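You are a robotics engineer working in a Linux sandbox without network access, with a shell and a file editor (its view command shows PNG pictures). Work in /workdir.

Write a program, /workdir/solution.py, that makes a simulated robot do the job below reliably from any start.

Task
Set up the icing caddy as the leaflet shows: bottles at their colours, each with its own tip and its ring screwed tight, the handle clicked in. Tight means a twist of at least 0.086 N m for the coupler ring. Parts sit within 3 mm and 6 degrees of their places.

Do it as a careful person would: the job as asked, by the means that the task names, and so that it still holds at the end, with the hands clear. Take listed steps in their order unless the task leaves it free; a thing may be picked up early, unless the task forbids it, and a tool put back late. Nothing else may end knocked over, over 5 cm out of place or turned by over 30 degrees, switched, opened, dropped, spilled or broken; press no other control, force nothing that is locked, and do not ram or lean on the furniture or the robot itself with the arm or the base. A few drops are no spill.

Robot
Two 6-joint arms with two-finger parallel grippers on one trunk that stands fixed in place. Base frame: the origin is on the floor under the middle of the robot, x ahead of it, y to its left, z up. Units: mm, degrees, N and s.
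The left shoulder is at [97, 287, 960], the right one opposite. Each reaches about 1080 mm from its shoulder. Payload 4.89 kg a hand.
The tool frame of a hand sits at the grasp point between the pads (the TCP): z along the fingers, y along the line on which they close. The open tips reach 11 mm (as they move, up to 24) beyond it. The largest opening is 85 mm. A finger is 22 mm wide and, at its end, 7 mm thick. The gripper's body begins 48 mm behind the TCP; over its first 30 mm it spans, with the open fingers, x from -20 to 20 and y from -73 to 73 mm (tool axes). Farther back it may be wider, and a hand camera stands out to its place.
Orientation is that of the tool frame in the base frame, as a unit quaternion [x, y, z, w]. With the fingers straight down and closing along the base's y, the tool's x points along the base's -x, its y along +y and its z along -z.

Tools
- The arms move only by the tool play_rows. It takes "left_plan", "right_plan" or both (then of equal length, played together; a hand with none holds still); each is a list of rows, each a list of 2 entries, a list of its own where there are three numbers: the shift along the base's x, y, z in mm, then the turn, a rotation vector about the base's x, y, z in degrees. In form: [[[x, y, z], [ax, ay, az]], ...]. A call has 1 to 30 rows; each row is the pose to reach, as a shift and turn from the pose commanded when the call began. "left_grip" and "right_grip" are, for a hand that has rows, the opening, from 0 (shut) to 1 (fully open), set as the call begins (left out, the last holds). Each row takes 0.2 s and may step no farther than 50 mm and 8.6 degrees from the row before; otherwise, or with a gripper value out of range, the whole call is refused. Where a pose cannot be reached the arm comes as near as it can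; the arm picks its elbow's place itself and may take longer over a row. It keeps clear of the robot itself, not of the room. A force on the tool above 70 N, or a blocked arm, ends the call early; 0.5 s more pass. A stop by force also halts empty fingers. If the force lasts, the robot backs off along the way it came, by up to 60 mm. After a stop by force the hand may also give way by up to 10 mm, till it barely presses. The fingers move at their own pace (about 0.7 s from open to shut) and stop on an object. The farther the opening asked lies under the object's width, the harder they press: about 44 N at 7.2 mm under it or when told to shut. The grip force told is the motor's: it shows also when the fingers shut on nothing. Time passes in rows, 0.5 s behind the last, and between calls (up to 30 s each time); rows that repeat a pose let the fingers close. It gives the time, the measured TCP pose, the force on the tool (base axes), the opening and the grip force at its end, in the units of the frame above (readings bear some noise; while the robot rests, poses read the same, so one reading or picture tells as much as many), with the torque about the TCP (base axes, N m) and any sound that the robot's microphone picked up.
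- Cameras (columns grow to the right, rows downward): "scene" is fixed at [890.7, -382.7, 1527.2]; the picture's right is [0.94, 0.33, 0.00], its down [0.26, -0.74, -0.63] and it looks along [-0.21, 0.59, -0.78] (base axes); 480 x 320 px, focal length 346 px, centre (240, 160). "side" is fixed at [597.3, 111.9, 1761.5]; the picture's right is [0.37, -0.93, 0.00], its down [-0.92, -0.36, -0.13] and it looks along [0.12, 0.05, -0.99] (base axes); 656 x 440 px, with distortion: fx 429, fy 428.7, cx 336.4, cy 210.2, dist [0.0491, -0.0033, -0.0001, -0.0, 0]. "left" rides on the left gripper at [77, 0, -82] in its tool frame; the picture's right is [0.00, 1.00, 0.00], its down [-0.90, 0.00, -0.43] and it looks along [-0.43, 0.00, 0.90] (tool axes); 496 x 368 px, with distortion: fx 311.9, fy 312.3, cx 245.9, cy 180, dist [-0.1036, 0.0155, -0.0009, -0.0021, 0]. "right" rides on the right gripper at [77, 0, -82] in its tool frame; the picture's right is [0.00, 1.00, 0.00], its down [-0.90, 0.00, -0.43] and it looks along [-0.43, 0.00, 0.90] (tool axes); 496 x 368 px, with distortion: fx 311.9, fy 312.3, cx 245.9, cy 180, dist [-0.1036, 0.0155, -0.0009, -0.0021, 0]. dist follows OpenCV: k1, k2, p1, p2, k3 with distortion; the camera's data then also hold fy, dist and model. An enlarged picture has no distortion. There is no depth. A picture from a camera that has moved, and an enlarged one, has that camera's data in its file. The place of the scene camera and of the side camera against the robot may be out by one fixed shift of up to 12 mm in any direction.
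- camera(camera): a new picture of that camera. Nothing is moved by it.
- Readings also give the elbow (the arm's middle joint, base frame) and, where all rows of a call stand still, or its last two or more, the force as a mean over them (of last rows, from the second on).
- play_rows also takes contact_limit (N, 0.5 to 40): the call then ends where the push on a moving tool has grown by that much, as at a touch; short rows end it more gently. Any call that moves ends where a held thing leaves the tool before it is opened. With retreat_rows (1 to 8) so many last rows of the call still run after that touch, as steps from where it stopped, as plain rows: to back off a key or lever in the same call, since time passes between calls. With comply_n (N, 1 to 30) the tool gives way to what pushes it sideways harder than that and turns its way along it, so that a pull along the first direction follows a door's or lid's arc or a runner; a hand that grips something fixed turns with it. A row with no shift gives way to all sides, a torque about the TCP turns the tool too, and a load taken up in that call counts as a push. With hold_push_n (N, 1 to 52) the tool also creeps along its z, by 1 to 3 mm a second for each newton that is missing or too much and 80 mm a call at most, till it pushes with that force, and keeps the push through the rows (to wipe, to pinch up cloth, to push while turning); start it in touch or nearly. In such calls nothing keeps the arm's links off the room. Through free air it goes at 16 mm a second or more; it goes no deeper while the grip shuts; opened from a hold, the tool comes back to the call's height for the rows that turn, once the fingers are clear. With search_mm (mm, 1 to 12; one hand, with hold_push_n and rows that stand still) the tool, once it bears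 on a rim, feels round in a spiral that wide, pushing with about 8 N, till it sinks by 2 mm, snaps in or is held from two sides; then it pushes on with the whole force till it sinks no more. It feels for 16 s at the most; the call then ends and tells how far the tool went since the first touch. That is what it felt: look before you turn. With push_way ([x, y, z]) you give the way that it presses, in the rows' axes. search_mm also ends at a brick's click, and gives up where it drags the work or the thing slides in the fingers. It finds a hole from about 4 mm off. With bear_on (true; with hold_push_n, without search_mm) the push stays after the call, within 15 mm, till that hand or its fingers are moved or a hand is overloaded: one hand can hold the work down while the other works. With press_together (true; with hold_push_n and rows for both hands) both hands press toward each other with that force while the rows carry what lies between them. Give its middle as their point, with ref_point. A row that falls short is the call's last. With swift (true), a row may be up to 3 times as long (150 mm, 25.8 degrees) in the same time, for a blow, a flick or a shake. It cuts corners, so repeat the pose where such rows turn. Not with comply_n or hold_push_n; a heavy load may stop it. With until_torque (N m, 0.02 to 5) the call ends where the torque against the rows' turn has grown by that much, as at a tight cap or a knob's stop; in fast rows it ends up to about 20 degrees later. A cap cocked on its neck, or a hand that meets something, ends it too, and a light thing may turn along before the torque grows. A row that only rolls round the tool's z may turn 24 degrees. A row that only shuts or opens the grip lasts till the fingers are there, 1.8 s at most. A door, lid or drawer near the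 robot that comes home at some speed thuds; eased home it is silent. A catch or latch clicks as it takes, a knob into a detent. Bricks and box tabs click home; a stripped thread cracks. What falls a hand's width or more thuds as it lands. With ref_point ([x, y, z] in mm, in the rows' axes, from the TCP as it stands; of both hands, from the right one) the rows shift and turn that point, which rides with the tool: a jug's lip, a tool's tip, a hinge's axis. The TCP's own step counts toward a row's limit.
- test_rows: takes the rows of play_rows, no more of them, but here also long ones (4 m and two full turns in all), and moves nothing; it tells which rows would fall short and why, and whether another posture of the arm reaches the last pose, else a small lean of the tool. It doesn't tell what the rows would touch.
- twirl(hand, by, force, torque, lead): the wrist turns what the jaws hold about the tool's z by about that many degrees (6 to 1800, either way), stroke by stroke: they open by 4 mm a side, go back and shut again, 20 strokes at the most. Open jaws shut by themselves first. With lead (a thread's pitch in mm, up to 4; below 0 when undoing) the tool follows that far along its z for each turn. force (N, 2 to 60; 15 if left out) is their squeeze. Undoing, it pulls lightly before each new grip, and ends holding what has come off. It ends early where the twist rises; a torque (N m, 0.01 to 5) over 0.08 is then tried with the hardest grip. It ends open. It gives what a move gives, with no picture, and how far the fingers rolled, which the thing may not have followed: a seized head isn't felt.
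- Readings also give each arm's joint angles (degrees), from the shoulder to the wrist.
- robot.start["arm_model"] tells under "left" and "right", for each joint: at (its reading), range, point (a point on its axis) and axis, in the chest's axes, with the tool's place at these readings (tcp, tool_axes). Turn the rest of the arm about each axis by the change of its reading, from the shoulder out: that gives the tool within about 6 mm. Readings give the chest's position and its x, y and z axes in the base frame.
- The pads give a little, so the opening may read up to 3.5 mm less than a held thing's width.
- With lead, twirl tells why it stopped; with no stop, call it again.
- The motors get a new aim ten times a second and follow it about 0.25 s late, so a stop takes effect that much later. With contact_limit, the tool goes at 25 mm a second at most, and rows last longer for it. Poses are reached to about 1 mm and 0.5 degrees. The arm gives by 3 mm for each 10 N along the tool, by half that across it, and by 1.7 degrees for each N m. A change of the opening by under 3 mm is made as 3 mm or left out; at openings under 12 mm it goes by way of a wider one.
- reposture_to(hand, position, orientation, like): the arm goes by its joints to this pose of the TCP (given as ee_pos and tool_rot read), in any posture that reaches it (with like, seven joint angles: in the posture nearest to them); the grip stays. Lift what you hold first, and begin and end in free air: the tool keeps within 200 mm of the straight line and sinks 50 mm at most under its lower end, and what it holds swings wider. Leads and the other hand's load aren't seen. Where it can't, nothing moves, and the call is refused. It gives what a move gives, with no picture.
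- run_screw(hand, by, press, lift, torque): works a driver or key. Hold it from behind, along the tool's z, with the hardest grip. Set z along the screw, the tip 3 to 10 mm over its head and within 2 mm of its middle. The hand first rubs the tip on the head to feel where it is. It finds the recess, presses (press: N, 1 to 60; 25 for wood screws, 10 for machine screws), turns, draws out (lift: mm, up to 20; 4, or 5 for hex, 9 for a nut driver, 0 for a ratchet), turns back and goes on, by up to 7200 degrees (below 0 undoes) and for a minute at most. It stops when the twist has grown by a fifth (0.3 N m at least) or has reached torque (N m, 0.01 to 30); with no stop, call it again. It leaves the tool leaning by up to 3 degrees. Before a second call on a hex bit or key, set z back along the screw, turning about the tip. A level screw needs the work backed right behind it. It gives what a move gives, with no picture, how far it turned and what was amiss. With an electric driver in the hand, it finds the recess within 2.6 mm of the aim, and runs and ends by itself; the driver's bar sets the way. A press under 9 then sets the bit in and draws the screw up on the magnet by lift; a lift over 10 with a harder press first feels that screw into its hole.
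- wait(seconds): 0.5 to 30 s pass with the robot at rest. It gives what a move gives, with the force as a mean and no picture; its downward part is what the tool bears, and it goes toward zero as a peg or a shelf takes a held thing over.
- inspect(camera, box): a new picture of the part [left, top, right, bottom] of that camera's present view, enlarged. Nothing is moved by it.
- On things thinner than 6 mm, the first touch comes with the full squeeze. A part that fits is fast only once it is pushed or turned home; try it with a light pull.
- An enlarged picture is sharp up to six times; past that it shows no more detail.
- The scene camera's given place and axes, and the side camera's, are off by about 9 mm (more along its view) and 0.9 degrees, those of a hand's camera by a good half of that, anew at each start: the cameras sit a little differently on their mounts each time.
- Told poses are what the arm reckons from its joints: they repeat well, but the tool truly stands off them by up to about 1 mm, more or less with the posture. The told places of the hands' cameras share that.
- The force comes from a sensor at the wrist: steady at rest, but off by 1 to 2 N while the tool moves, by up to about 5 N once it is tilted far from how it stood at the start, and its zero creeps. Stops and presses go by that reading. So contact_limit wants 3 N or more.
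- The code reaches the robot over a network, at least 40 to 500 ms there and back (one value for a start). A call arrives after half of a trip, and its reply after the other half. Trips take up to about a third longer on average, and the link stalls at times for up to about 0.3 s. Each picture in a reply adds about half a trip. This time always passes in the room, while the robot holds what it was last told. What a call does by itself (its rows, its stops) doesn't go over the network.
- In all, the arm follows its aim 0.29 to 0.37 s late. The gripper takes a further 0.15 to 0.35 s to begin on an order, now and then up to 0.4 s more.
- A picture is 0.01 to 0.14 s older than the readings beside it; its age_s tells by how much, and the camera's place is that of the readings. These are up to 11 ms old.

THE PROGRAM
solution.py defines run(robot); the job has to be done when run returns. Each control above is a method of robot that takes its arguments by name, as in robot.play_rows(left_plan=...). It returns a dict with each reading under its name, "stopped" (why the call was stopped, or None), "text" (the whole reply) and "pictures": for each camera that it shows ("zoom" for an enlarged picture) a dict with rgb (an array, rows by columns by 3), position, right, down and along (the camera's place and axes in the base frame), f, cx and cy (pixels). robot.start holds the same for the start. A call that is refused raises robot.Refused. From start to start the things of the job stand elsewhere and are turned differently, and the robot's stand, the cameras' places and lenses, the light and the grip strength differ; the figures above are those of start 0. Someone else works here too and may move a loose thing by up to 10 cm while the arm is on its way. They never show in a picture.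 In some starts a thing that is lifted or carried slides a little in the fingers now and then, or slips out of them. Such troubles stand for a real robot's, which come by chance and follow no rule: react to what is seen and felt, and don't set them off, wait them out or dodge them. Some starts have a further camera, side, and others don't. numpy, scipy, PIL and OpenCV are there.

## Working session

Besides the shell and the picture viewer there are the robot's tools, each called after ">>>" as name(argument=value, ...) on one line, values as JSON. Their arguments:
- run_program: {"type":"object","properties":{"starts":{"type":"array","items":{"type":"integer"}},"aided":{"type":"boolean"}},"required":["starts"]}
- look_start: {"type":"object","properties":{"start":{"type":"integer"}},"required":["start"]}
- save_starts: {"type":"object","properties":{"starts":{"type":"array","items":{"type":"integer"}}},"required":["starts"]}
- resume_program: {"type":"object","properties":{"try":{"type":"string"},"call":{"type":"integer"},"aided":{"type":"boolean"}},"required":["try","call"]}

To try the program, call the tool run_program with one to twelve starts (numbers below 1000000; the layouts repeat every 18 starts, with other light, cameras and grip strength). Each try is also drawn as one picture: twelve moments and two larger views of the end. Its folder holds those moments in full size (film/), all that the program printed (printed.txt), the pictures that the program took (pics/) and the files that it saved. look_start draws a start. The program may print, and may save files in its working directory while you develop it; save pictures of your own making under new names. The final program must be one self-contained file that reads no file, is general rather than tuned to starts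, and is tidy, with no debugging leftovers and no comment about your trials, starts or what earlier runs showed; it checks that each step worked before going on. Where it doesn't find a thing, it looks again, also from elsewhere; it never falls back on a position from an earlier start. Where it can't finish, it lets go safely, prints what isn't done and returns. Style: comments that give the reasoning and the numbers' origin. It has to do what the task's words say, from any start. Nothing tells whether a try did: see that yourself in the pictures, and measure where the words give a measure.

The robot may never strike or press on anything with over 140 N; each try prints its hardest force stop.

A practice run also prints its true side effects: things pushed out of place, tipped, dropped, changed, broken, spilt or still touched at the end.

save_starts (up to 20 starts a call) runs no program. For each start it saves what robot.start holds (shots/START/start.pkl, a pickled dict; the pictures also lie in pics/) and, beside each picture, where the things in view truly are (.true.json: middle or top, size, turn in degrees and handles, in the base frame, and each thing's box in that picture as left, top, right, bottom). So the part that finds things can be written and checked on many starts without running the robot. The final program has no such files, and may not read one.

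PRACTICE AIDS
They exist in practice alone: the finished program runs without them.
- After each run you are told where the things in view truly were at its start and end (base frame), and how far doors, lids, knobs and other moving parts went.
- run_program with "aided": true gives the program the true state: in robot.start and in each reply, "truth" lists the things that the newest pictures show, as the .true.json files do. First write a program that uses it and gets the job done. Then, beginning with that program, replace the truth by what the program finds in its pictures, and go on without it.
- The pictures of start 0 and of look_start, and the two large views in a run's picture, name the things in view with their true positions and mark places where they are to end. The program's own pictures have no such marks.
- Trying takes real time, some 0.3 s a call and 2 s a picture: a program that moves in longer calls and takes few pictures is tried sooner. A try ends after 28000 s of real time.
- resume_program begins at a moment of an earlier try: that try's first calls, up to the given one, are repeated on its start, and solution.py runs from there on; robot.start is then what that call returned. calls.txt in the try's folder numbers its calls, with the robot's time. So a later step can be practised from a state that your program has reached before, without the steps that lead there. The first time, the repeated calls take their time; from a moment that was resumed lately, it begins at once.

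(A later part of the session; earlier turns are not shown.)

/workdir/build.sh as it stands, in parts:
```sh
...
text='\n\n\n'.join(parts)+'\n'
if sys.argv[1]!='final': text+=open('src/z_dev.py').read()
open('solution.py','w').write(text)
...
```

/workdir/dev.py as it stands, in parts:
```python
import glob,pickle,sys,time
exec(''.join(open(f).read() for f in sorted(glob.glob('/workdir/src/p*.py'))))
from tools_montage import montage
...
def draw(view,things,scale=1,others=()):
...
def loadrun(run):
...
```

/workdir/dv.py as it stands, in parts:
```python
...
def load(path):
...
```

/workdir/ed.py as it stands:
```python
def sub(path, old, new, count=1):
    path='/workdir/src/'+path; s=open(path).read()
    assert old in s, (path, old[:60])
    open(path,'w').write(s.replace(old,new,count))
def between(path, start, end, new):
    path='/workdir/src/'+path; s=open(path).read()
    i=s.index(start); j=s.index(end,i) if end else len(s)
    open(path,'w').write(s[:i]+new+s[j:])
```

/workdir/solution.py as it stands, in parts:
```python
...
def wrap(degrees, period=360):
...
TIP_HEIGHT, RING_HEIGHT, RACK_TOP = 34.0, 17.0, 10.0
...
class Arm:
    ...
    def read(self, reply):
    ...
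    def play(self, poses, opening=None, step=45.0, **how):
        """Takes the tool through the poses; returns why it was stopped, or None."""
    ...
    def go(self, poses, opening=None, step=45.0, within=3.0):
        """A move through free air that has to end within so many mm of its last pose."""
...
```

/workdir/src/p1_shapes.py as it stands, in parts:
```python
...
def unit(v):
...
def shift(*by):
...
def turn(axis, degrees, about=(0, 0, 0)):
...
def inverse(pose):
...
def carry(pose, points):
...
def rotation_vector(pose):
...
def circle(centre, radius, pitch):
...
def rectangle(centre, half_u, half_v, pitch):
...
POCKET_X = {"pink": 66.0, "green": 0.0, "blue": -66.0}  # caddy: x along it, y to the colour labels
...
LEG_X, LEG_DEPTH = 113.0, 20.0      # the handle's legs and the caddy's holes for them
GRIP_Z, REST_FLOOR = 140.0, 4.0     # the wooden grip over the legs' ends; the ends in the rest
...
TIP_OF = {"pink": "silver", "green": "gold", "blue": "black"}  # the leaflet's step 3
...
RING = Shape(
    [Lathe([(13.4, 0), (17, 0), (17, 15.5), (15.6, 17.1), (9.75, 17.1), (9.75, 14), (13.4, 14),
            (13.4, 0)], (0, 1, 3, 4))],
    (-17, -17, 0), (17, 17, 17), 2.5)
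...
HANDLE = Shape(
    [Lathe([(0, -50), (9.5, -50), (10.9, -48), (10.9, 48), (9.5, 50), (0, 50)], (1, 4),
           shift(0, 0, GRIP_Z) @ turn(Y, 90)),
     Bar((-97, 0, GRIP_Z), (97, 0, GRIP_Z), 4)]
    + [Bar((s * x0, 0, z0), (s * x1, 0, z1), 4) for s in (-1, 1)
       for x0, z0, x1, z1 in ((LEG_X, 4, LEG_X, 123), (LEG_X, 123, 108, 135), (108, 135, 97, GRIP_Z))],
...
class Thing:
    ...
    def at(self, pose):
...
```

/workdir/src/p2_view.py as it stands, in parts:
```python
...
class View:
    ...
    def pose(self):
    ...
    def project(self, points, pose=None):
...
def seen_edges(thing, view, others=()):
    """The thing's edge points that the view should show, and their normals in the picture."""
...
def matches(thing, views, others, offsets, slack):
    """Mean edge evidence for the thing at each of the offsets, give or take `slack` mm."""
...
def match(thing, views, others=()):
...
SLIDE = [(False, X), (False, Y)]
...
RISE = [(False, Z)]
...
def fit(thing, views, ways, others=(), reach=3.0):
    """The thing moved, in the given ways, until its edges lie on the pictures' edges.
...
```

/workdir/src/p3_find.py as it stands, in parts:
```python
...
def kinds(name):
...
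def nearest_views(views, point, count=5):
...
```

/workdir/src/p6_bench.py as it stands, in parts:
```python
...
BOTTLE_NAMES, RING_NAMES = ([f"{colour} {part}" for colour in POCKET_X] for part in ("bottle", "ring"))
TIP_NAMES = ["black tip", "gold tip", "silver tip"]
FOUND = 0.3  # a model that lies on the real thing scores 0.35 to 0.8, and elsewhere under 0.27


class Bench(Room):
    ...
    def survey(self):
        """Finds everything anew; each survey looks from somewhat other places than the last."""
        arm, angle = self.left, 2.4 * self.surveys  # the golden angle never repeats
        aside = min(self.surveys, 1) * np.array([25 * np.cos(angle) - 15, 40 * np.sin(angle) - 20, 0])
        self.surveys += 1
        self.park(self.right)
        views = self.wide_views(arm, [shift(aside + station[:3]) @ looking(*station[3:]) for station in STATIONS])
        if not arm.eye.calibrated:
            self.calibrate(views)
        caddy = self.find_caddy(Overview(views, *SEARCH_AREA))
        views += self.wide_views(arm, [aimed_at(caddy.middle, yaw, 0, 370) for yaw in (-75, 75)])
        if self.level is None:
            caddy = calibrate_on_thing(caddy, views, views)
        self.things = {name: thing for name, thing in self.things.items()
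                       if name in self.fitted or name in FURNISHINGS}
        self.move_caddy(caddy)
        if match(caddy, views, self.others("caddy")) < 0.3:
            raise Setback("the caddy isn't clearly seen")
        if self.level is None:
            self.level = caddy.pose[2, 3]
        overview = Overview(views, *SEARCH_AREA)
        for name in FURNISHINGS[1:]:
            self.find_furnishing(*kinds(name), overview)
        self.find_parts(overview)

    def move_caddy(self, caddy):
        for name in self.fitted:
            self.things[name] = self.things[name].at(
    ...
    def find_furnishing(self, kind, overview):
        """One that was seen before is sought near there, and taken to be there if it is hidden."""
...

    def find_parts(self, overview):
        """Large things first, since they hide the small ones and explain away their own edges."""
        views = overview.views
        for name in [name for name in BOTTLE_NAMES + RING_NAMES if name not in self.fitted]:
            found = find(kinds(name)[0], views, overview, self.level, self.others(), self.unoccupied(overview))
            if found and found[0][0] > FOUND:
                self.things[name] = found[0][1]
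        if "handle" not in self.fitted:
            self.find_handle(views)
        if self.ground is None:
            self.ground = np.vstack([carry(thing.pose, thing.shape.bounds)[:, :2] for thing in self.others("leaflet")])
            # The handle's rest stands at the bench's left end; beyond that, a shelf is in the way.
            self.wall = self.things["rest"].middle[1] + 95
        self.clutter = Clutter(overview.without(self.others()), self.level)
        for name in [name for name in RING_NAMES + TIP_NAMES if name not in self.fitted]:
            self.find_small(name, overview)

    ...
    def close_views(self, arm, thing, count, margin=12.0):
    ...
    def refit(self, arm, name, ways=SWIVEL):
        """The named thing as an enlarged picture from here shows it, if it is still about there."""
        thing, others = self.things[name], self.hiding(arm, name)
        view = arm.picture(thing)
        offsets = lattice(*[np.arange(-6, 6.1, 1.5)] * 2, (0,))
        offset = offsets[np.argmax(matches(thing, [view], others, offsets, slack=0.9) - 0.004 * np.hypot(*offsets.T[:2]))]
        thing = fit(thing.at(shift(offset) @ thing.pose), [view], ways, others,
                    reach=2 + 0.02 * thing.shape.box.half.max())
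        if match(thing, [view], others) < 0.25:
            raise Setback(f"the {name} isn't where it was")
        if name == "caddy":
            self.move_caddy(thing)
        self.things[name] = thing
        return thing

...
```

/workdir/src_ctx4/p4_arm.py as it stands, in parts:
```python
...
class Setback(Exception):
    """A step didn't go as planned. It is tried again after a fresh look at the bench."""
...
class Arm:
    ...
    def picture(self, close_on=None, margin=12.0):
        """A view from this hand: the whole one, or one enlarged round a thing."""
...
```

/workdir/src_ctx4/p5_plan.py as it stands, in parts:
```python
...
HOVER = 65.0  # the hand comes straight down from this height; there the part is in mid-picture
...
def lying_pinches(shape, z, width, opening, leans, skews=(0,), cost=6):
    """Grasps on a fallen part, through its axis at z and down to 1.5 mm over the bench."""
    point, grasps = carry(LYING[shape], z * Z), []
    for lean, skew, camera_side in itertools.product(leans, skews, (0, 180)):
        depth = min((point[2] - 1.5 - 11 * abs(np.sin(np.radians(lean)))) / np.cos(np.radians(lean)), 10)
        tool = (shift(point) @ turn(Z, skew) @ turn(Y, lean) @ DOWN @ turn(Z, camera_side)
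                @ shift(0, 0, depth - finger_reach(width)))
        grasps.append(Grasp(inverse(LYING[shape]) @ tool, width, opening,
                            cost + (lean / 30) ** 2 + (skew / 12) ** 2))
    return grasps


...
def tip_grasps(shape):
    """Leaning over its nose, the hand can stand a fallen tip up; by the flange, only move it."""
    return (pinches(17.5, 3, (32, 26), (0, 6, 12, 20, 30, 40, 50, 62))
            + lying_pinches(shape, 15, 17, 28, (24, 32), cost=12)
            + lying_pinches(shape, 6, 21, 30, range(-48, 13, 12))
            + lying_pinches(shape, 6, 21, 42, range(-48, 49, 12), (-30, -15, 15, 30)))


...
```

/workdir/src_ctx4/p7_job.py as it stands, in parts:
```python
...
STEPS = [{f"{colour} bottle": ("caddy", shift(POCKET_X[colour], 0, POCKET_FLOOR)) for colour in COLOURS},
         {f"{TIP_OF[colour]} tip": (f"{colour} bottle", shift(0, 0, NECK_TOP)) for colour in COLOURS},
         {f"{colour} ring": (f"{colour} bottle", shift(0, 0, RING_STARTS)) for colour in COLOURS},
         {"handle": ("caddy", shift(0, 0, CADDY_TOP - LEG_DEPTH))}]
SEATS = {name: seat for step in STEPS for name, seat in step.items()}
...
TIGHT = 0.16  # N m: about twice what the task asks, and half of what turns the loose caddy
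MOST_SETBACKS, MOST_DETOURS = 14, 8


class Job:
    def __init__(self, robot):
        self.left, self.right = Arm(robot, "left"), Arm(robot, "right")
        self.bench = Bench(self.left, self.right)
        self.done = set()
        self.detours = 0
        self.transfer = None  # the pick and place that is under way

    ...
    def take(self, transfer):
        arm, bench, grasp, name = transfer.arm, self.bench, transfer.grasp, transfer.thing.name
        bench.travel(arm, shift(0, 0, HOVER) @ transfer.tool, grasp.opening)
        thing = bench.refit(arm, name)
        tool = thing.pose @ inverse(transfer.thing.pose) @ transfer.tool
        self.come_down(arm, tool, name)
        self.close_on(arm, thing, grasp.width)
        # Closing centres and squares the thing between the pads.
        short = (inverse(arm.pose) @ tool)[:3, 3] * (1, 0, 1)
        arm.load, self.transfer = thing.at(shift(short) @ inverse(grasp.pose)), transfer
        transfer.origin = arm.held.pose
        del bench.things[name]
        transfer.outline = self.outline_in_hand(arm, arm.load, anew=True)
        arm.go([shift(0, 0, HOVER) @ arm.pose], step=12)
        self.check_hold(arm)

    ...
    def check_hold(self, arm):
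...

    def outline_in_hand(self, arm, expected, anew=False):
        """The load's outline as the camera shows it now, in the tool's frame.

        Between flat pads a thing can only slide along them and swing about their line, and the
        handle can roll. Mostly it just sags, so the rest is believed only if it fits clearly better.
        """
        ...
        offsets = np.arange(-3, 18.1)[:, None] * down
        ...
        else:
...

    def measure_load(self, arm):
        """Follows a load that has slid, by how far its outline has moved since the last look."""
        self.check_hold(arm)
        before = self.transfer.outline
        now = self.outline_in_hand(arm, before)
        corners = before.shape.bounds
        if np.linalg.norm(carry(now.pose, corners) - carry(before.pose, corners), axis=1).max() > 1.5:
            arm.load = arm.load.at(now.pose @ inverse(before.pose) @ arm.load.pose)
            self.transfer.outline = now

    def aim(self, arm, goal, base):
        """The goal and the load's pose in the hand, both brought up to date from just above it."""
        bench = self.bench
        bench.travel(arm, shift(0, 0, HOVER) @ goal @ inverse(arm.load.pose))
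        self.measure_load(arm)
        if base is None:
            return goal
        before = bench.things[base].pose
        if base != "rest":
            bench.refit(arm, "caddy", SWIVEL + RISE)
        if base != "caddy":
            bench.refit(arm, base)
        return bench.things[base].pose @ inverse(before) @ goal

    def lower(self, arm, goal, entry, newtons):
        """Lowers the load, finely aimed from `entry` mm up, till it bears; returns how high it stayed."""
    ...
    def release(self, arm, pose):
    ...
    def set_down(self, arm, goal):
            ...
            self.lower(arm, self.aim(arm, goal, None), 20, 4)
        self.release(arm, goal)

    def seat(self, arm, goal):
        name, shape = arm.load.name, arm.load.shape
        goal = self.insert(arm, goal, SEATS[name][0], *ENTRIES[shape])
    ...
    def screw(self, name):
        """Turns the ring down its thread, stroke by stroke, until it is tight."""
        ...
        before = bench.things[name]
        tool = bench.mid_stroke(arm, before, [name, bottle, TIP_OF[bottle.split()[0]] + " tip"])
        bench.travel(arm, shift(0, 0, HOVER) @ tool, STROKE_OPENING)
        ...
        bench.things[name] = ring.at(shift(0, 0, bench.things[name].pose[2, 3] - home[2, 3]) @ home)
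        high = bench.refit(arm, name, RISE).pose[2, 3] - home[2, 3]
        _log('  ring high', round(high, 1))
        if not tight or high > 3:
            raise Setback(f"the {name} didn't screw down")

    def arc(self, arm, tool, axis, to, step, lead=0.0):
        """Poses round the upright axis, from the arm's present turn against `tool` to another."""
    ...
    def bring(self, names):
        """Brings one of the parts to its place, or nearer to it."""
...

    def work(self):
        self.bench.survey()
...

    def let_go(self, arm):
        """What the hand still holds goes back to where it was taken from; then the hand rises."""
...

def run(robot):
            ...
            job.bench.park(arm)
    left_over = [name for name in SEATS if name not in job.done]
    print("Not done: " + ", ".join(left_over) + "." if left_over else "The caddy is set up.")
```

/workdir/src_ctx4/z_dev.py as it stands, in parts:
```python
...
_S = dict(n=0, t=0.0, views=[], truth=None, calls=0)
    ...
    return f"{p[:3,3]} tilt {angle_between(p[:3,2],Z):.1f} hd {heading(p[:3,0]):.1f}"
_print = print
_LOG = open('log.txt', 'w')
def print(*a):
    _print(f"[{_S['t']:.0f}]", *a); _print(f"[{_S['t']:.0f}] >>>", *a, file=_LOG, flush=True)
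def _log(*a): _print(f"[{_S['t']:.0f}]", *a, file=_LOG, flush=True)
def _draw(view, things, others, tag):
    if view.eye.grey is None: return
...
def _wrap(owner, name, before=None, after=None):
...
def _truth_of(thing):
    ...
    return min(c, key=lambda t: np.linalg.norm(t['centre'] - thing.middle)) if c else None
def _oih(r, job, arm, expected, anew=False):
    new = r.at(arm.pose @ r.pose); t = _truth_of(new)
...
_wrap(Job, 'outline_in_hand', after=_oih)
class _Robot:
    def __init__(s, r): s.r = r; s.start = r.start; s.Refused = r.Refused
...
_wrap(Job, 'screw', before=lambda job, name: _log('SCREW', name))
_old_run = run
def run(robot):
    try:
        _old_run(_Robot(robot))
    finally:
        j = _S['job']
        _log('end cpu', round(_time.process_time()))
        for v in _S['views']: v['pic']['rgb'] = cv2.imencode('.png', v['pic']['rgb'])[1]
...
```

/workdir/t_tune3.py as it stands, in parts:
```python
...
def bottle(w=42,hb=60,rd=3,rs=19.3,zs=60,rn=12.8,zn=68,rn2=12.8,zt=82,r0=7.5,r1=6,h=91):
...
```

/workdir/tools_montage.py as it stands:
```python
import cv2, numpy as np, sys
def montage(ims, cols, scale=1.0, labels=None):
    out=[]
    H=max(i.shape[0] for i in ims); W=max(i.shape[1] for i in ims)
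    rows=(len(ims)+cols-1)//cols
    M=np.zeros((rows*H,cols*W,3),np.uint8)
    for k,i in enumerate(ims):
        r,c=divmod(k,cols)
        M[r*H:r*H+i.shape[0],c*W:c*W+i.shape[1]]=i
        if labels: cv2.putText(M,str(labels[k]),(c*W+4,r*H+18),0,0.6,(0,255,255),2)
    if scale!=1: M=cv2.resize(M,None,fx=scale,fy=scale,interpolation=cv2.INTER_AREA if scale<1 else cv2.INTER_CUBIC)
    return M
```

View /workdir/v/a.png

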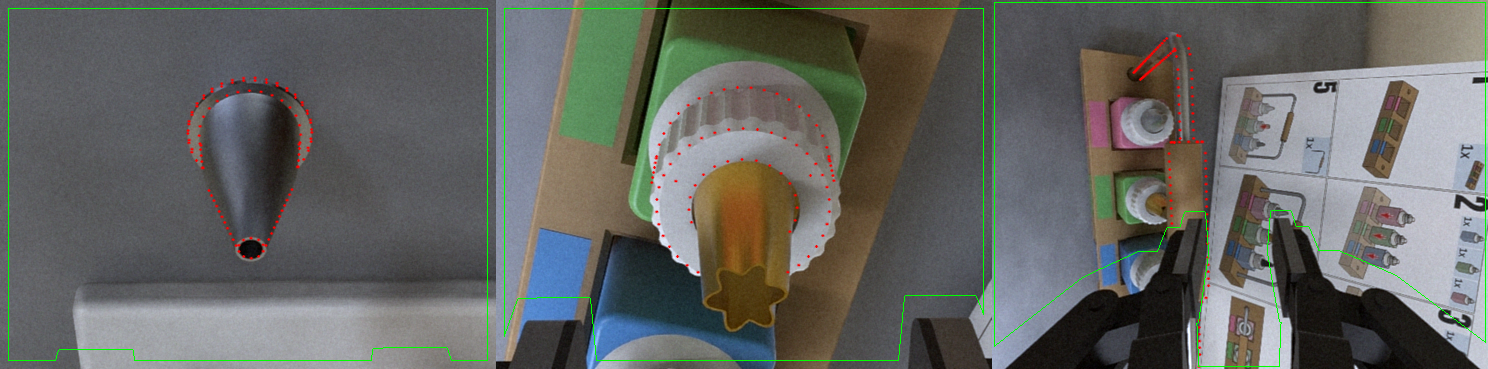

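```bash
cd /workdir && python - <<'EOF'
from ed import *
# --- in-hand measure
sub('p7_job.py','''        transfer.outline = self.outline_in_hand(arm, arm.load, anew=True)
''','')
between('p7_job.py','    def outline_in_hand(','    def aim(','''    def measure_load(self, arm):
        """Looks how the load lies in the fingers now.

        Between flat pads a thing can only slide along them and swing about their line, and the
        handle can roll. A single picture tells little along its line of sight, so for the small
        parts each further freedom is believed only if it makes the outline fit clearly better.
        """
        self.check_hold(arm)
        held, (x, y, z) = arm.held, arm.pose[:3, :3].T
        views, down = [arm.picture(held, margin=15)], unit(y * y[2] - Z)
        sags = np.arange(-12, 18.1)
        sag = sags[np.argmax(matches(held, views, (), sags[:, None] * down, slack=0.6) - 0.003 * abs(sags))]
        sagged = held.at(shift(sag * down) @ held.pose)
        if held.shape is HANDLE:
            swung = fit(sagged, views, [(False, x), (False, z), (True, y)])
            along, grip = swung.pose[:3, 0], carry(swung.pose, GRIP_Z * Z)
            options = [(0, swung.at(turn(along, roll, grip) @ swung.pose)) for roll in np.arange(-4, 4.1, 0.25)]
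        else:
            sagged = fit(sagged, views, [(False, down)], reach=1.5)
            across = np.cross(y, unit(held.middle - views[0].pose[:3, 3]))
            options = [(0, held), (0.04, sagged), (0.14, fit(sagged, views, [(False, across), (True, y)]))]
        _, held = max(options, key=lambda option: match(option[1], views) - option[0])
        arm.load = held.at(inverse(arm.pose) @ held.pose)

''')
sub('p7_job.py','''        if base != "caddy":
            bench.refit(arm, base)
        return''','''        if base != "caddy":
            bench.refit(arm, base)
        if arm.load.shape is RING:  # once the ring is on, a missing tip can't be added
            bench.refit(arm, tip_of(base))
        return''')
sub('p7_job.py','''[name, bottle, TIP_OF[bottle.split()[0]] + " tip"]''','''[name, bottle, tip_of(bottle)]''')
sub('p7_job.py','''MOST_SETBACKS, MOST_DETOURS = 14, 8

''','''MOST_SETBACKS, MOST_DETOURS = 14, 8


def tip_of(bottle):
    return TIP_OF[bottle.split()[0]] + " tip"

''')
# --- done is derived from what is seen to be fitted
sub('p7_job.py','''        self.done = set()
''','''        self.tight = set()  # the rings that are screwed down
''')
sub('p7_job.py','''        self.release(arm, goal)
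        self.bench.refit(arm, name)
''','''        self.release(arm, goal)
        self.bench.refit(arm, "caddy")
        self.bench.refit(arm, name)
''')
between('p7_job.py','    def work(self):','    def let_go(','''    def left_to_do(self, names):
        return [name for name in names
                if name not in self.bench.fitted or name in RING_NAMES and name not in self.tight]

    def work(self):
        """Always goes on with the leaflet's first step that isn't complete."""
        self.bench.survey()
        while names := next(filter(None, map(self.left_to_do, STEPS)), None):
            placed = [name for name in names if name in self.bench.fitted]
            if placed:
                self.screw(placed[0])
            else:
                self.bring(names)

''')
sub('p7_job.py','''            raise Setback(f"the {name} didn't screw down")
''','''            raise Setback(f"the {name} didn't screw down")
        self.tight.add(name)
''')
sub('p7_job.py','''    left_over = [name for name in SEATS if name not in job.done]
''','''    left_over = job.left_to_do(SEATS)
''')
sub('p7_job.py','''        high = bench.refit(arm, name, RISE).pose[2, 3] - home[2, 3]
''','''        high = bench.refit(arm, name, SLIDE + RISE).pose[2, 3] - home[2, 3]
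''')
# --- survey checks the fitted parts
sub('p6_bench.py','''            self.find_furnishing(*kinds(name), overview)
        self.find_parts(overview)
''','''            self.find_furnishing(*kinds(name), overview)
        for name in sorted(self.fitted):
            self.check_fitted(name, views)
        self.find_parts(overview)
''')
sub('p6_bench.py','''    def find_parts(self, overview):''','''    def check_fitted(self, name, views):
        """A part that isn't seen in its place, even from near by, is sought like a loose one."""
        thing, others = self.things[name], self.others(name)
        if match(thing, views, others) < FOUND:
            views = self.close_views(self.left, thing, 3)
            thing = fit(thing, views, SLIDE + RISE, others)
            if match(thing, views, others) > PRESENT:
                self.things[name] = thing
            else:
                self.fitted.remove(name)
                del self.things[name]

    def find_parts(self, overview):''')
sub('p6_bench.py','''FOUND = 0.3  # a model that lies on the real thing scores 0.35 to 0.8, and elsewhere under 0.27
''','''# A model that lies on the real thing scores 0.35 to 0.8. At the best wrong place of a whole search
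# it scores up to 0.27, and at one given place that is empty about 0.
FOUND, PRESENT = 0.3, 0.2
''')
sub('p6_bench.py','''        if match(thing, [view], others) < 0.25:''','''        if match(thing, [view], others) < PRESENT:''')
# dev wrapper
between('z_dev.py','def _oih(','class _Robot','''_old_ml = Job.measure_load
def _ml(job, arm):
    expected = arm.load
    _old_ml(job, arm)
    r, new = arm.load, arm.held; t = _truth_of(new)
    tr = '' if t is None else f"TRUE d {carry(inverse(arm.pose), t['centre']) - r.middle} tilt {t['tilt']} (believed {new.tilt:.0f})"
    _log('  in hand', r.name, 'd', r.middle - expected.middle, 'turn', rotation_vector(r.pose @ inverse(expected.pose)), f"m {match(expected.at(arm.pose @ expected.pose), [_S['last']]):.2f}->{match(new, [_S['last']]):.2f}", 'w', arm.opening, 'g', arm.squeeze, f"#{_S['n']+1}", tr)
    _draw(_S['last'], [new], [], 'load ' + r.name)
Job.measure_load = _ml
_wrap(Bench, 'check_fitted', before=lambda b, name, views: _S.setdefault('finds', []).append(f"<{name} {match(b.things[name], views, b.others(name)):.2f}>"), after=lambda r, b, name, views: name in b.fitted or _log('UNFITTED', name))
''')
EOF
./build.sh
```

```text
1854 solution.py
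```

```bash
cd /workdir && python - <<'EOF'
from ed import *
sub('p7_job.py','bench.refit(arm, name, SLIDE + RISE)','bench.refit(arm, name, RISE)')
sub('p5_plan.py','''            + lying_pinches(shape, 6, 21, 42, range(-48, 49, 12), (-30, -15, 15, 30)))''','''            + lying_pinches(shape, 6, 21, 42, range(-48, 49, 12), (-30, -15, 15, 30))
            + lying_pinches(shape, TIP_HEIGHT / 2, TIP_HEIGHT, 48, (-24, -12, 0, 12, 24), (90,), cost=12))''')
sub('p5_plan.py','cost + (lean / 30) ** 2 + (skew / 12) ** 2))','cost + (lean / 30) ** 2 + (wrap(skew, 90) / 12) ** 2))')
sub('z_dev.py','''_old_run = run
''','''_DROP = eval(open('/workdir/drop.txt').read()) if __import__('os').path.exists('/workdir/drop.txt') else {}
_DROP = {}#DROP
def _drop(r, job, t):
    name, arm = t.thing.name, t.arm
    rng = _S.setdefault('rng', np.random.default_rng(int(job.left.lens['rgb'].sum()) % 99991))
    if name in _S.setdefault('dropped', set()) or rng.random() >= _DROP.get(name.split()[-1], 0): return
    _S['dropped'].add(name)
    route = job.bench.route(arm, shift(0, 0, HOVER) @ t.goal @ inverse(arm.load.pose), arm.opening)
    way = np.cumsum([np.linalg.norm((b - a)[:3, 3]) for a, b in zip([arm.pose, *route], route)])
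    k = min(int(np.searchsorted(way, rng.uniform(0, _DROP.get('way', 200)))), len(route) - 1)
    if k: arm.go(route[:k])
    arm.load = None
    _log('FORCED DROP', name, arm.pose[:3, 3])
    arm.play(route[k:k + 1], arm.opening + 12); arm.grip(arm.opening + 3)
    raise Setback('forced drop')
_wrap(Job, 'take', after=_drop)
if _DROP: MOST_SETBACKS, MOST_DETOURS = 24, 16
def _lost(r, b):
    for n in SEATS:
        if n not in b.things:
            _S['lost'] = _S.get('lost', 0) + 1
            key = 'caddy handle' if n == 'handle' else 'ring' if 'ring' in n else n.replace(' ', ' icing ')
            _log('LOST', n, [(t['centre'], t['tilt']) for t in _S['truth'] or [] if key in t['name']])
_wrap(Bench, 'survey', after=_lost)
_old_run = run
''')
sub('z_dev.py','''_DROP = eval(open('/workdir/drop.txt').read()) if __import__('os').path.exists('/workdir/drop.txt') else {}
''','')
EOF
cat > build.sh <<'EOF'
#!/bin/bash
# build.sh [final | "{'tip':1}"]
cd /workdir
python - "$1" <<'PY'
import glob,sys
parts=[open(f).read().strip('\n') for f in sorted(glob.glob('src/p*.py'))]
text='\n\n\n'.join(parts)+'\n'
if sys.argv[1]!='final': text+=open('src/z_dev.py').read().replace('{}#DROP',sys.argv[1] or '{}')
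open('solution.py','w').write(text)
PY
python -c "import runpy; runpy.run_path('solution.py')" && wc -l solution.py
EOF
python - <<'EOF'
from ed import *
# stop a dev try once it is stuck, to save time
sub('z_dev.py','''def print(*a):
''','''def print(*a):
    _S['same'] = _S.get('same', 0) + 1 if a == _S.get('said') and 'forced' not in a[0] else 0; _S['said'] = a
    if _S['same'] >= 2: _print(*a, 'STUCK'); _log('STUCK', *a); raise _Stuck
''')
sub('z_dev.py','''_print = print
''','''_print = print
class _Stuck(Exception): pass
''')
sub('z_dev.py','''        _old_run(_Robot(robot))
    finally:''','''        _old_run(_Robot(robot))
    except _Stuck:
        pass
    finally:''')
EOF
./build.sh "{'tip':0.8,'ring':0.7,'bottle':0.3}"
```

```text
1883 solution.py
```

>>> run_program(starts=[44,45,47,48,50,51], aided=true)

```text
start 44: the program ran to its end; ended at 653 s after 236 calls; force stops 0; side effects: none; picture: runs/020_start44/film.png
truly, at the start (base frame, mm): pink icing bottle middle [777.0, 380.0, 785.0], turned -67.0 degrees; silver icing tip middle [912.0, 55.0, 757.0], turned 97.0 degrees; green icing bottle middle [732.0, 160.0, 785.0], turned 104.0 degrees; gold icing tip middle [831.0, -134.0, 757.0], turned 42.0 degrees; blue icing bottle middle [923.0, 372.0, 785.0], turned 17.0 degrees; black icing tip middle [800.0, 23.0, 757.0], turned 3.0 degrees; coupler ring middle [657.0, 179.0, 748.0], turned 43.0 degrees; coupler ring middle [668.0, -29.0, 748.0], turned 118.0 degrees; coupler ring middle [726.0, -108.0, 748.0], turned -174.0 degrees; caddy handle middle [912.0, 486.0, 819.0], turned 2.0 degrees; lid middle [419.0, 661.0, 1115.0], turned 9.0 degrees; glass storage jar middle [419.0, 661.0, 1030.0], turned 9.0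 degrees; second golden syrup bottle flip lid middle [278.0, 632.0, 1119.0], turned to -0.0 degrees (shut 0.0, open 150.0); golden syrup bottle middle [278.0, 633.0, 1031.0], turned -1.0 degrees; nozzle stand middle [856.0, -25.0, 751.0], turned -90.0 degrees; tape spool middle [808.0, -372.0, 825.0], turned 155.0 degrees
truly, at the end (base frame, mm): pink icing bottle middle [837.0, 265.0, 797.0], turned -90.0 degrees; silver icing tip middle [912.0, 55.0, 757.0], turned 97.0 degrees; green icing bottle middle [854.0, 200.0, 801.0], turned 0.0 degrees; gold icing tip middle [831.0, -134.0, 757.0], turned 42.0 degrees; blue icing bottle middle [836.0, 134.0, 797.0], turned 0.0 degrees; black icing tip middle [800.0, 23.0, 757.0], turned 3.0 degrees; coupler ring middle [657.0, 179.0, 748.0], turned 43.0 degrees; coupler ring middle [668.0, -29.0, 748.0], turned 118.0 degrees; coupler ring middle [726.0, -108.0, 748.0], turned -174.0 degrees; caddy handle middle [912.0, 486.0, 819.0], turned 2.0 degrees; nozzle stand middle [856.0, -25.0, 751.0], turned -90.0 degrees; icing caddy middle [836.0, 200.0, 760.0], turned -90.0 degrees; leaflet middle [1098.0, 204.0, 873.0], turned -94.0 degrees; tape spool middle [808.0, -372.0, 825.0], turned 155.0 degrees; empty core middle [808.0, -372.0, 824.0], turned 108.0 degrees
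truly, parts that move: second golden syrup bottle flip lid turns from 0 (shut) to 150 (open) degrees: -0 at the start, -0 to -0 on the way, -0 at the end
[259] Setback: forced drop.
[390] Setback: the green bottle isn't in sight.
[520] Setback: the green bottle isn't in sight.
Setback: the green bottle isn't in sight. STUCK

start 45: the program ran to its end; ended at 1873 s after 696 calls; force stops 0; side effects: none; picture: runs/020_start45/film.png
truly, at the start (base frame, mm): pink icing bottle middle [730.0, 385.0, 785.0], turned -78.0 degrees; silver icing tip middle [729.0, 119.0, 757.0], turned 16.0 degrees; green icing bottle middle [676.0, 283.0, 785.0], turned 66.0 degrees; gold icing tip middle [908.0, -99.0, 767.0], turned -23.0 degrees; blue icing bottle middle [869.0, 398.0, 785.0], turned -105.0 degrees; black icing tip middle [901.0, 23.0, 767.0], turned -83.0 degrees; coupler ring middle [690.0, -2.0, 748.0], turned 9.0 degrees; coupler ring middle [832.0, -73.0, 748.0], turned -76.0 degrees; coupler ring middle [720.0, -92.0, 748.0], turned 10.0 degrees; caddy handle middle [798.0, 471.0, 819.0], turned -1.0 degrees; glass storage jar middle [419.0, 661.0, 1030.0], turned 9.0 degrees; lid middle [419.0, 661.0, 1115.0], turned 9.0 degrees; golden syrup bottle middle [278.0, 633.0, 1031.0], turned -1.0 degrees; handle rest middle [798.0, 471.0, 757.0], turned -91.0 degrees; tape spool middle [808.0, -372.0, 825.0], turned 155.0 degrees; empty core middle [808.0, -372.0, 824.0], turned 108.0 degrees
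truly, at the end (base frame, mm): pink icing bottle middle [836.0, 266.0, 797.0], turned 180.0 degrees; silver icing tip middle [836.0, 266.0, 851.0], turned 148.0 degrees; green icing bottle middle [836.0, 199.0, 797.0], turned 0.0 degrees; gold icing tip middle [836.0, 199.0, 851.0], turned 41.0 degrees; blue icing bottle middle [836.0, 134.0, 797.0], turned -179.0 degrees; black icing tip middle [847.0, 79.0, 787.0], turned 59.0 degrees; coupler ring middle [690.0, -2.0, 748.0], turned 9.0 degrees; coupler ring middle [832.0, -73.0, 748.0], turned -76.0 degrees; coupler ring middle [720.0, -92.0, 748.0], turned 10.0 degrees; caddy handle middle [798.0, 471.0, 819.0], turned -1.0 degrees; tape spool middle [808.0, -372.0, 825.0], turned 155.0 degrees; empty core middle [808.0, -372.0, 824.0], turned 108.0 degrees; nozzle stand middle [907.0, -27.0, 751.0], turned -83.0 degrees; wide tape dispenser middle [776.0, -389.0, 797.0], turned -90.0 degrees; tape spool middle [808.0, -450.0, 825.0], turned 155.0 degrees; empty core middle [808.0, -450.0, 824.0], turned 108.0 degrees
[310] Setback: forced drop.
[510] Setback: forced drop.
[710] Setback: forced drop.
[1115] Setback: the caddy isn't where it was.
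[1577] Setback: the black tip isn't in sight.
[1729] Setback: the black tip isn't in sight.
Setback: the black tip isn't in sight. STUCK

start 47: the program ran to its end; ended at 2140 s after 925 calls; force stops 0; side effects: none; picture: runs/020_start47/film.png
truly, at the start (base frame, mm): pink icing bottle middle [818.0, 386.0, 785.0], turned -115.0 degrees; silver icing tip middle [803.0, 31.0, 757.0], turned -57.0 degrees; green icing bottle middle [671.0, 237.0, 785.0], turned -162.0 degrees; gold icing tip middle [920.0, -5.0, 757.0], turned 27.0 degrees; blue icing bottle middle [930.0, 282.0, 785.0], turned -127.0 degrees; black icing tip middle [928.0, 80.0, 757.0], turned -179.0 degrees; coupler ring middle [717.0, 82.0, 748.0], turned 2.0 degrees; coupler ring middle [727.0, -61.0, 748.0], turned -97.0 degrees; coupler ring middle [758.0, -128.0, 748.0], turned -110.0 degrees; caddy handle middle [901.0, 467.0, 819.0], turned -2.0 degrees; glass storage jar middle [419.0, 661.0, 1030.0], turned 9.0 degrees; lid middle [419.0, 661.0, 1115.0], turned 9.0 degrees; golden syrup bottle middle [278.0, 633.0, 1031.0], turned -1.0 degrees; handle rest middle [901.0, 467.0, 757.0], turned -92.0 degrees; icing caddy middle [836.0, 200.0, 760.0], turned -90.0 degrees; second golden syrup bottle flip lid middle [278.0, 632.0, 1119.0], turned to -0.0 degrees (shut 0.0, open 150.0)
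truly, at the end (base frame, mm): pink icing bottle middle [835.0, 265.0, 797.0], turned -180.0 degrees; silver icing tip middle [834.0, 265.0, 851.0], turned -69.0 degrees; green icing bottle middle [834.0, 199.0, 797.0], turned 90.0 degrees; gold icing tip middle [834.0, 200.0, 851.0], turned -56.0 degrees; blue icing bottle middle [834.0, 133.0, 797.0], turned -90.0 degrees; black icing tip middle [835.0, 133.0, 851.0], turned 138.0 degrees; coupler ring middle [834.0, 199.0, 830.0], turned 164.0 degrees; coupler ring middle [835.0, 265.0, 830.0], turned -29.0 degrees; coupler ring middle [834.0, 133.0, 830.0], turned -70.0 degrees; caddy handle middle [834.0, 199.0, 836.0], turned -90.0 degrees; lid middle [419.0, 661.0, 1115.0], turned 9.0 degrees; glass storage jar middle [419.0, 661.0, 1030.0], turned 9.0 degrees; second golden syrup bottle flip lid middle [278.0, 632.0, 1119.0], turned to -0.0 degrees (shut 0.0, open 150.0); golden syrup bottle middle [278.0, 633.0, 1031.0], turned -1.0 degrees
truly, parts that move: second golden syrup bottle flip lid turns from 0 (shut) to 150 (open) degrees: -0 at the start, -0 to -0 on the way, -0 at the end
[168] Setback: forced drop.
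[605] Setback: forced drop.
[746] Setback: forced drop.
[924] Setback: forced drop.
[1503] Setback: forced drop.
[1809] Setback: forced drop.
[2140] The caddy is set up.

start 48: the program ran to its end; ended at 788 s after 268 calls; force stops 0; side effects: none; picture: runs/020_start48/film.png
truly, at the start (base frame, mm): pink icing bottle middle [732.0, 408.0, 785.0], turned -79.0 degrees; silver icing tip middle [800.0, -28.0, 757.0], turned -102.0 degrees; green icing bottle middle [735.0, 322.0, 785.0], turned -57.0 degrees; gold icing tip middle [791.0, -135.0, 757.0], turned 160.0 degrees; blue icing bottle middle [954.0, 276.0, 785.0], turned -115.0 degrees; black icing tip middle [954.0, 146.0, 767.0], turned 129.0 degrees; coupler ring middle [693.0, 176.0, 748.0], turned 46.0 degrees; coupler ring middle [665.0, -35.0, 748.0], turned -131.0 degrees; coupler ring middle [712.0, -100.0, 748.0], turned 72.0 degrees; caddy handle middle [808.0, 490.0, 819.0], turned -1.0 degrees; glass storage jar middle [419.0, 661.0, 1030.0], turned 9.0 degrees; lid middle [419.0, 661.0, 1115.0], turned 9.0 degrees; tape spool middle [808.0, -372.0, 825.0], turned 155.0 degrees; empty core middle [808.0, -372.0, 824.0], turned 108.0 degrees; icing caddy middle [836.0, 200.0, 760.0], turned -90.0 degrees; nozzle stand middle [945.0, 80.0, 751.0], turned -89.0 degrees
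truly, at the end (base frame, mm): pink icing bottle middle [837.0, 266.0, 797.0], turned 180.0 degrees; silver icing tip middle [800.0, -28.0, 757.0], turned -102.0 degrees; green icing bottle middle [836.0, 200.0, 797.0], turned -180.0 degrees; gold icing tip middle [791.0, -135.0, 757.0], turned 160.0 degrees; blue icing bottle middle [801.0, 116.0, 801.0], turned -9.0 degrees; black icing tip middle [954.0, 146.0, 767.0], turned 129.0 degrees; coupler ring middle [693.0, 176.0, 748.0], turned 46.0 degrees; coupler ring middle [665.0, -35.0, 748.0], turned -131.0 degrees; coupler ring middle [712.0, -100.0, 748.0], turned 72.0 degrees; caddy handle middle [808.0, 490.0, 819.0], turned -1.0 degrees; nozzle stand middle [945.0, 80.0, 751.0], turned -89.0 degrees; icing caddy middle [836.0, 200.0, 760.0], turned -90.0 degrees; tape spool middle [808.0, -372.0, 825.0], turned 155.0 degrees; empty core middle [808.0, -372.0, 824.0], turned 108.0 degrees; leaflet middle [1108.0, 283.0, 873.0], turned -93.0 degrees; wide tape dispenser middle [776.0, -389.0, 797.0], turned -90.0 degrees
[178] Setback: forced drop.
[385] Setback: the left arm was stopped: stopped in row 28 (left hand): the held thing left the tool; the commanded pose is now the measured one.
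[517] Setback: the blue bottle isn't in sight.
[653] Setback: the blue bottle isn't in sight.
Setback: the blue bottle isn't in sight. STUCK

start 50: the program ran to its end; ended at 2259 s after 885 calls; force stops 0; side effects: none; picture: runs/020_start50/film.png
truly, at the start (base frame, mm): pink icing bottle middle [748.0, 376.0, 785.0], turned -147.0 degrees; silver icing tip middle [757.0, -77.0, 757.0], turned 9.0 degrees; green icing bottle middle [671.0, 295.0, 785.0], turned 117.0 degrees; gold icing tip middle [815.0, -162.0, 757.0], turned -180.0 degrees; blue icing bottle middle [835.0, 383.0, 785.0], turned -54.0 degrees; black icing tip middle [914.0, 92.0, 757.0], turned -141.0 degrees; coupler ring middle [681.0, 92.0, 748.0], turned -62.0 degrees; coupler ring middle [654.0, -80.0, 748.0], turned 91.0 degrees; coupler ring middle [671.0, 19.0, 748.0], turned 128.0 degrees; caddy handle middle [835.0, 487.0, 819.0], turned -4.0 degrees; glass storage jar middle [419.0, 661.0, 1030.0], turned 9.0 degrees; nozzle stand middle [856.0, -25.0, 751.0], turned -90.0 degrees
truly, at the end (base frame, mm): pink icing bottle middle [836.0, 266.0, 797.0], turned 180.0 degrees; silver icing tip middle [759.0, 277.0, 747.0], turned 85.0 degrees; green icing bottle middle [836.0, 200.0, 797.0], turned 1.0 degrees; gold icing tip middle [836.0, 201.0, 851.0], turned 166.0 degrees; blue icing bottle middle [837.0, 134.0, 797.0], turned -89.0 degrees; black icing tip middle [1042.0, 7.0, 748.0], turned 60.0 degrees; coupler ring middle [681.0, 92.0, 748.0], turned -62.0 degrees; coupler ring middle [654.0, -80.0, 748.0], turned 91.0 degrees; coupler ring middle [671.0, 19.0, 748.0], turned 128.0 degrees; caddy handle middle [835.0, 487.0, 819.0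], turned -4.0 degrees; nozzle stand middle [856.0, -25.0, 751.0], turned -90.0 degrees; icing caddy middle [836.0, 200.0, 760.0], turned -90.0 degrees; tape spool middle [808.0, -372.0, 825.0], turned 155.0 degrees; empty core middle [808.0, -372.0, 824.0], turned 108.0 degrees; wide tape dispenser middle [776.0, -389.0, 797.0], turned -90.0 degrees; tape spool middle [808.0, -450.0, 825.0], turned 155.0 degrees
[288] Setback: forced drop.
[429] Setback: forced drop.
[595] Setback: the fingers met something on their way to the gold tip.
[799] Setback: the fingers met something on their way to the silver tip.
[940] Setback: the left arm was stopped: stopped in row 5 (left hand): the held thing left the tool; the commanded pose is now the measured one.
[1074] Setback: the left arm was stopped: stopped in row 22 (left hand): the held thing left the tool; the commanded pose is now the measured one.
[1356] Setback: the caddy isn't where it was.
[1514] Setback: the caddy isn't where it was.
[1668] Setback: the left arm was stopped: stopped in row 5 (left hand): the held thing left the tool; the commanded pose is now the measured one.
[1802] Setback: the left arm was stopped: stopped in row 14 (left hand): the held thing left the tool; the commanded pose is now the measured one.
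[1947] Setback: no hand can get at the black tip.
[2103] Setback: no hand can get at the black tip.
Setback: no hand can get at the black tip. STUCK

start 51: the program ran to its end; ended at 659 s after 232 calls; force stops 0; side effects: none; picture: runs/020_start51/film.png
truly, at the start (base frame, mm): pink icing bottle middle [774.0, 479.0, 785.0], turned -96.0 degrees; silver icing tip middle [937.0, 223.0, 757.0], turned -94.0 degrees; green icing bottle middle [696.0, 327.0, 785.0], turned -7.0 degrees; gold icing tip middle [781.0, -61.0, 757.0], turned 124.0 degrees; blue icing bottle middle [929.0, 357.0, 785.0], turned -127.0 degrees; black icing tip middle [856.0, 125.0, 767.0], turned -90.0 degrees; coupler ring middle [742.0, 241.0, 748.0], turned -121.0 degrees; coupler ring middle [658.0, 204.0, 748.0], turned 137.0 degrees; coupler ring middle [684.0, 39.0, 748.0], turned -42.0 degrees; caddy handle middle [777.0, 568.0, 819.0], turned 1.0 degrees; glass storage jar middle [419.0, 761.0, 1030.0], turned 9.0 degrees; lid middle [419.0, 761.0, 1115.0], turned 9.0 degrees; golden syrup bottle middle [278.0, 733.0, 1031.0], turned -1.0 degrees; second golden syrup bottle flip lid middle [278.0, 732.0, 1119.0], turned to -0.0 degrees (shut 0.0, open 150.0); tape spool middle [808.0, -272.0, 825.0], turned 155.0 degrees; empty core middle [808.0, -272.0, 824.0], turned 108.0 degrees
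truly, at the end (base frame, mm): pink icing bottle middle [806.0, 505.0, 771.0], turned -83.0 degrees; silver icing tip middle [937.0, 223.0, 757.0], turned -94.0 degrees; green icing bottle middle [836.0, 300.0, 797.0], turned 90.0 degrees; gold icing tip middle [781.0, -61.0, 757.0], turned 124.0 degrees; blue icing bottle middle [837.0, 233.0, 797.0], turned -90.0 degrees; black icing tip middle [856.0, 125.0, 767.0], turned -90.0 degrees; coupler ring middle [742.0, 241.0, 748.0], turned -121.0 degrees; coupler ring middle [658.0, 204.0, 748.0], turned 137.0 degrees; coupler ring middle [684.0, 39.0, 748.0], turned -42.0 degrees; caddy handle middle [777.0, 570.0, 819.0], turned 2.0 degrees; icing caddy middle [836.0, 300.0, 760.0], turned -90.0 degrees; leaflet middle [1095.0, 252.0, 873.0], turned -88.0 degrees; nozzle stand middle [856.0, 75.0, 751.0], turned -90.0 degrees; handle rest middle [777.0, 570.0, 757.0], turned -88.0 degrees
truly, parts that move: second golden syrup bottle flip lid turns from 0 (shut) to 150 (open) degrees: -0 at the start, -0 to -0 on the way, -0 at the end
[218] Setback: forced drop.
[396] Setback: the pink bottle isn't in sight.
[526] Setback: the pink bottle isn't in sight.
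Setback: the pink bottle isn't in sight. STUCK
```

```bash
cd /workdir && cat > t_x.py <<'EOF'
from dev import *
ims=[]
for run,pt in (('020_start44',(854,200,801)),('020_start45',(847,79,787)),('020_start48',(801,116,801)),('020_start50',(1042,7,748)),('020_start51',(806,505,771))):
    V,job=loadrun(run); W=[v for v in V if v.dist is not None][-9:]
    W=nearest_views(W,np.array(pt,float),9)
    for v in (W[0],W[min(2,len(W)-1)]):
        u=v.project(np.array(pt,float)); im=cv2.copyMakeBorder(draw(v,[]),100,100,100,100,0); x,y=(u+100).astype(int)
        ims.append(cv2.resize(im[y-75:y+75,x-90:x+90],(360,300),interpolation=cv2.INTER_CUBIC))
cv2.imwrite('v/a.png',montage(ims[::2]+ims[1::2],5))
EOF
python t_x.py; python slips.py 020; grep -h -B4 "Setback: the caddy isn't\|met something" runs/020_start45/log.txt runs/020_start50/log.txt | cut -c1-210
```

```text
020_start45 silver tip +25s at [718, 247, 863]
020_start48 green bottle +21s at [837, 201, 876]
020_start50 silver tip +20s at [814, 260, 923]; silver tip +19s at [685, 220, 927]; silver tip +14s at [653, 196, 811]; silver tip +14s at [756, 240, 889]
[1086] TAKE silver tip left cost 13.8 open 32 lean 43 yaw -49 -> lean 62 yaw 29 [835.9 266.8 833.4]
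[1095]   refit silver tip d [-0.4  0.1  0. ] turn [-0.  -0.  -1.3] m 0.35 #124
[1115]   in hand silver tip d [ 0.6 -0.   0.3] turn [-0. -0.  0.] m 0.32->0.38 w 14.8 g 18.1 #125 TRUE d [-0.5 -1.3 -1.4] tilt 2 (believed 0)
[1115]   refit caddy d [0. 0. 0.] turn [0. 0. 0.] m 0.14 #126
[1115] >>> Setback: the caddy isn't where it was.
--
[581] LOST silver tip [([803.0, -172.0, 747.0], 105)]
[581] TAKE gold tip left cost 5.8 open 32 lean 20 yaw -45 -> lean 20 yaw -15 [836.1 200.5 833.7]
[588]   refit gold tip d [ 0.3 -0.1  0. ] turn [0. 0. 0.] m 0.38 #71
[595]     l [ 810.  -156.7  779.2] F [ 1.5 -0.1  1.5] Tz -0.02 w 31.9 g 0.0 | touch 
[595] >>> Setback: the fingers met something on their way to the gold tip.
--
[788]   refit gold tip d [ 0.1 -0.1  0. ] turn [ 0. -0. -0.] m 0.55 #98
[788] TAKE silver tip left cost 15.2 open 32 lean 43 yaw 103 -> lean 62 yaw -1 [836.  265.6 833.4]
[792]   refit silver tip d [-4.5 -6.7  0. ] turn [ 0.   0.  -7.9] m 0.29 #99
[799]     l [ 797.4 -166.5  779.6] F [ 2.2 -1.7  2.1] Tz -0.2 w 32.3 g 0.2 | touch 
[799] >>> Setback: the fingers met something on their way to the silver tip.
--
[1330] TAKE silver tip left cost 13.8 open 32 lean 43 yaw -48 -> lean 62 yaw 14 [836.  266.  833.7]
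[1338]   refit silver tip d [-0.6  2.   0. ] turn [-0.  0.  1.] m 0.22 #156
[1356]   in hand silver tip d [-1.7  0.  -0.9] turn [-0.  0. -0.] m 0.18->0.36 w 16.0 g 21.9 #157 TRUE d [-0.3 -0.3 -0.7] tilt 1 (believed 0)
[1356]   refit caddy d [0. 0. 0.] turn [0. 0. 0.] m 0.13 #158
[1356] >>> Setback: the caddy isn't where it was.
--
[1488] TAKE silver tip left cost 15.2 open 32 lean 43 yaw -49 -> lean 62 yaw 14 [836.1 265.8 833.7]
[1497]   refit silver tip d [-0.7  2.4  0. ] turn [-0.  -0.   0.3] m 0.24 #173
[1514]   in hand silver tip d [-0.  0. -0.] turn [ 0.  0. -0.] m 0.32->0.32 w 16.3 g 22.7 #174 TRUE d [ 0.2 -0.6 -3. ] tilt 9 (believed 0)
[1514]   refit caddy d [0. 0. 0.] turn [0. 0. 0.] m 0.16 #175
[1514] >>> Setback: the caddy isn't where it was.
```

View /workdir/v/a.png

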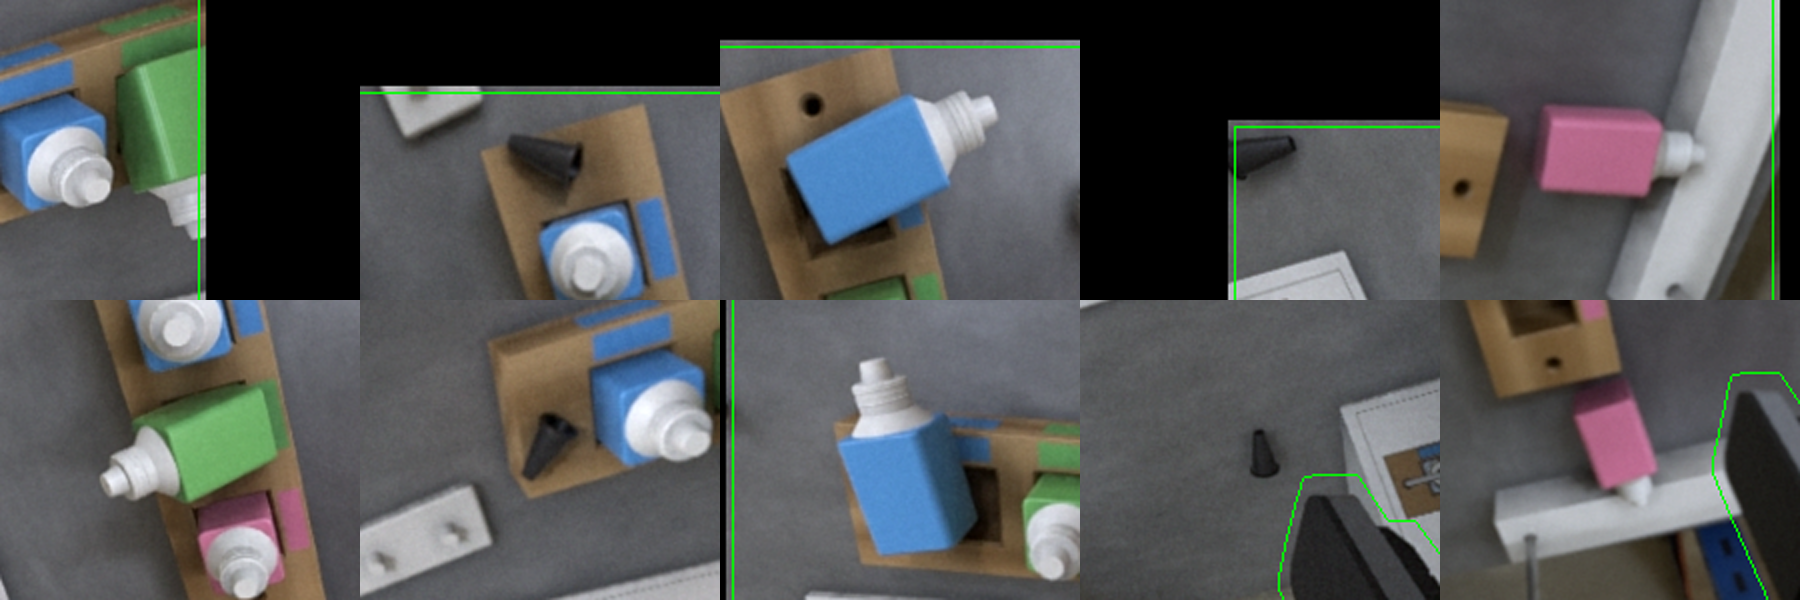

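```bash
cd /workdir
cat > t_x.py <<'EOF'
from dev import *
ims=[]
for run,t in (('020_start45',1115),('020_start50',1356)):
    V,job=loadrun(run); v=[v for v in V if v.t<=t+.5][-1]; c=v.things['caddy']; o=[x for k,x in v.things.items() if k!='caddy']
    ims.append(draw(v,[c],others=o)); print(match(c,[v],o),len(seen_edges(c,v,o)[0]))
v=[v for v in V if v.dist is not None][-6]
ims.append(draw(v,[V[-1].things['leaflet'],V[-1].things['black tip']]))
V,job=loadrun('020_start44'); v=V[7]; c=V[12].things['caddy']
c.shape.marks+=[e for x in POCKET_X.values() for e in rectangle((x,0,40),23*X,23*Y,3)]+[circle((s*LEG_X,0,40),5,3) for s in(-1,1)]
v=[v for v in V if v.dist is None and v.load is not None][1]
ims.append(draw(v,[v.things['caddy']]))
cv2.imwrite('v/a.png',montage([cv2.resize(i,(744,552)) for i in ims],2))
EOF
python t_x.py
```

```text
0.139395361772746 10
0.13226703111519092 7
```

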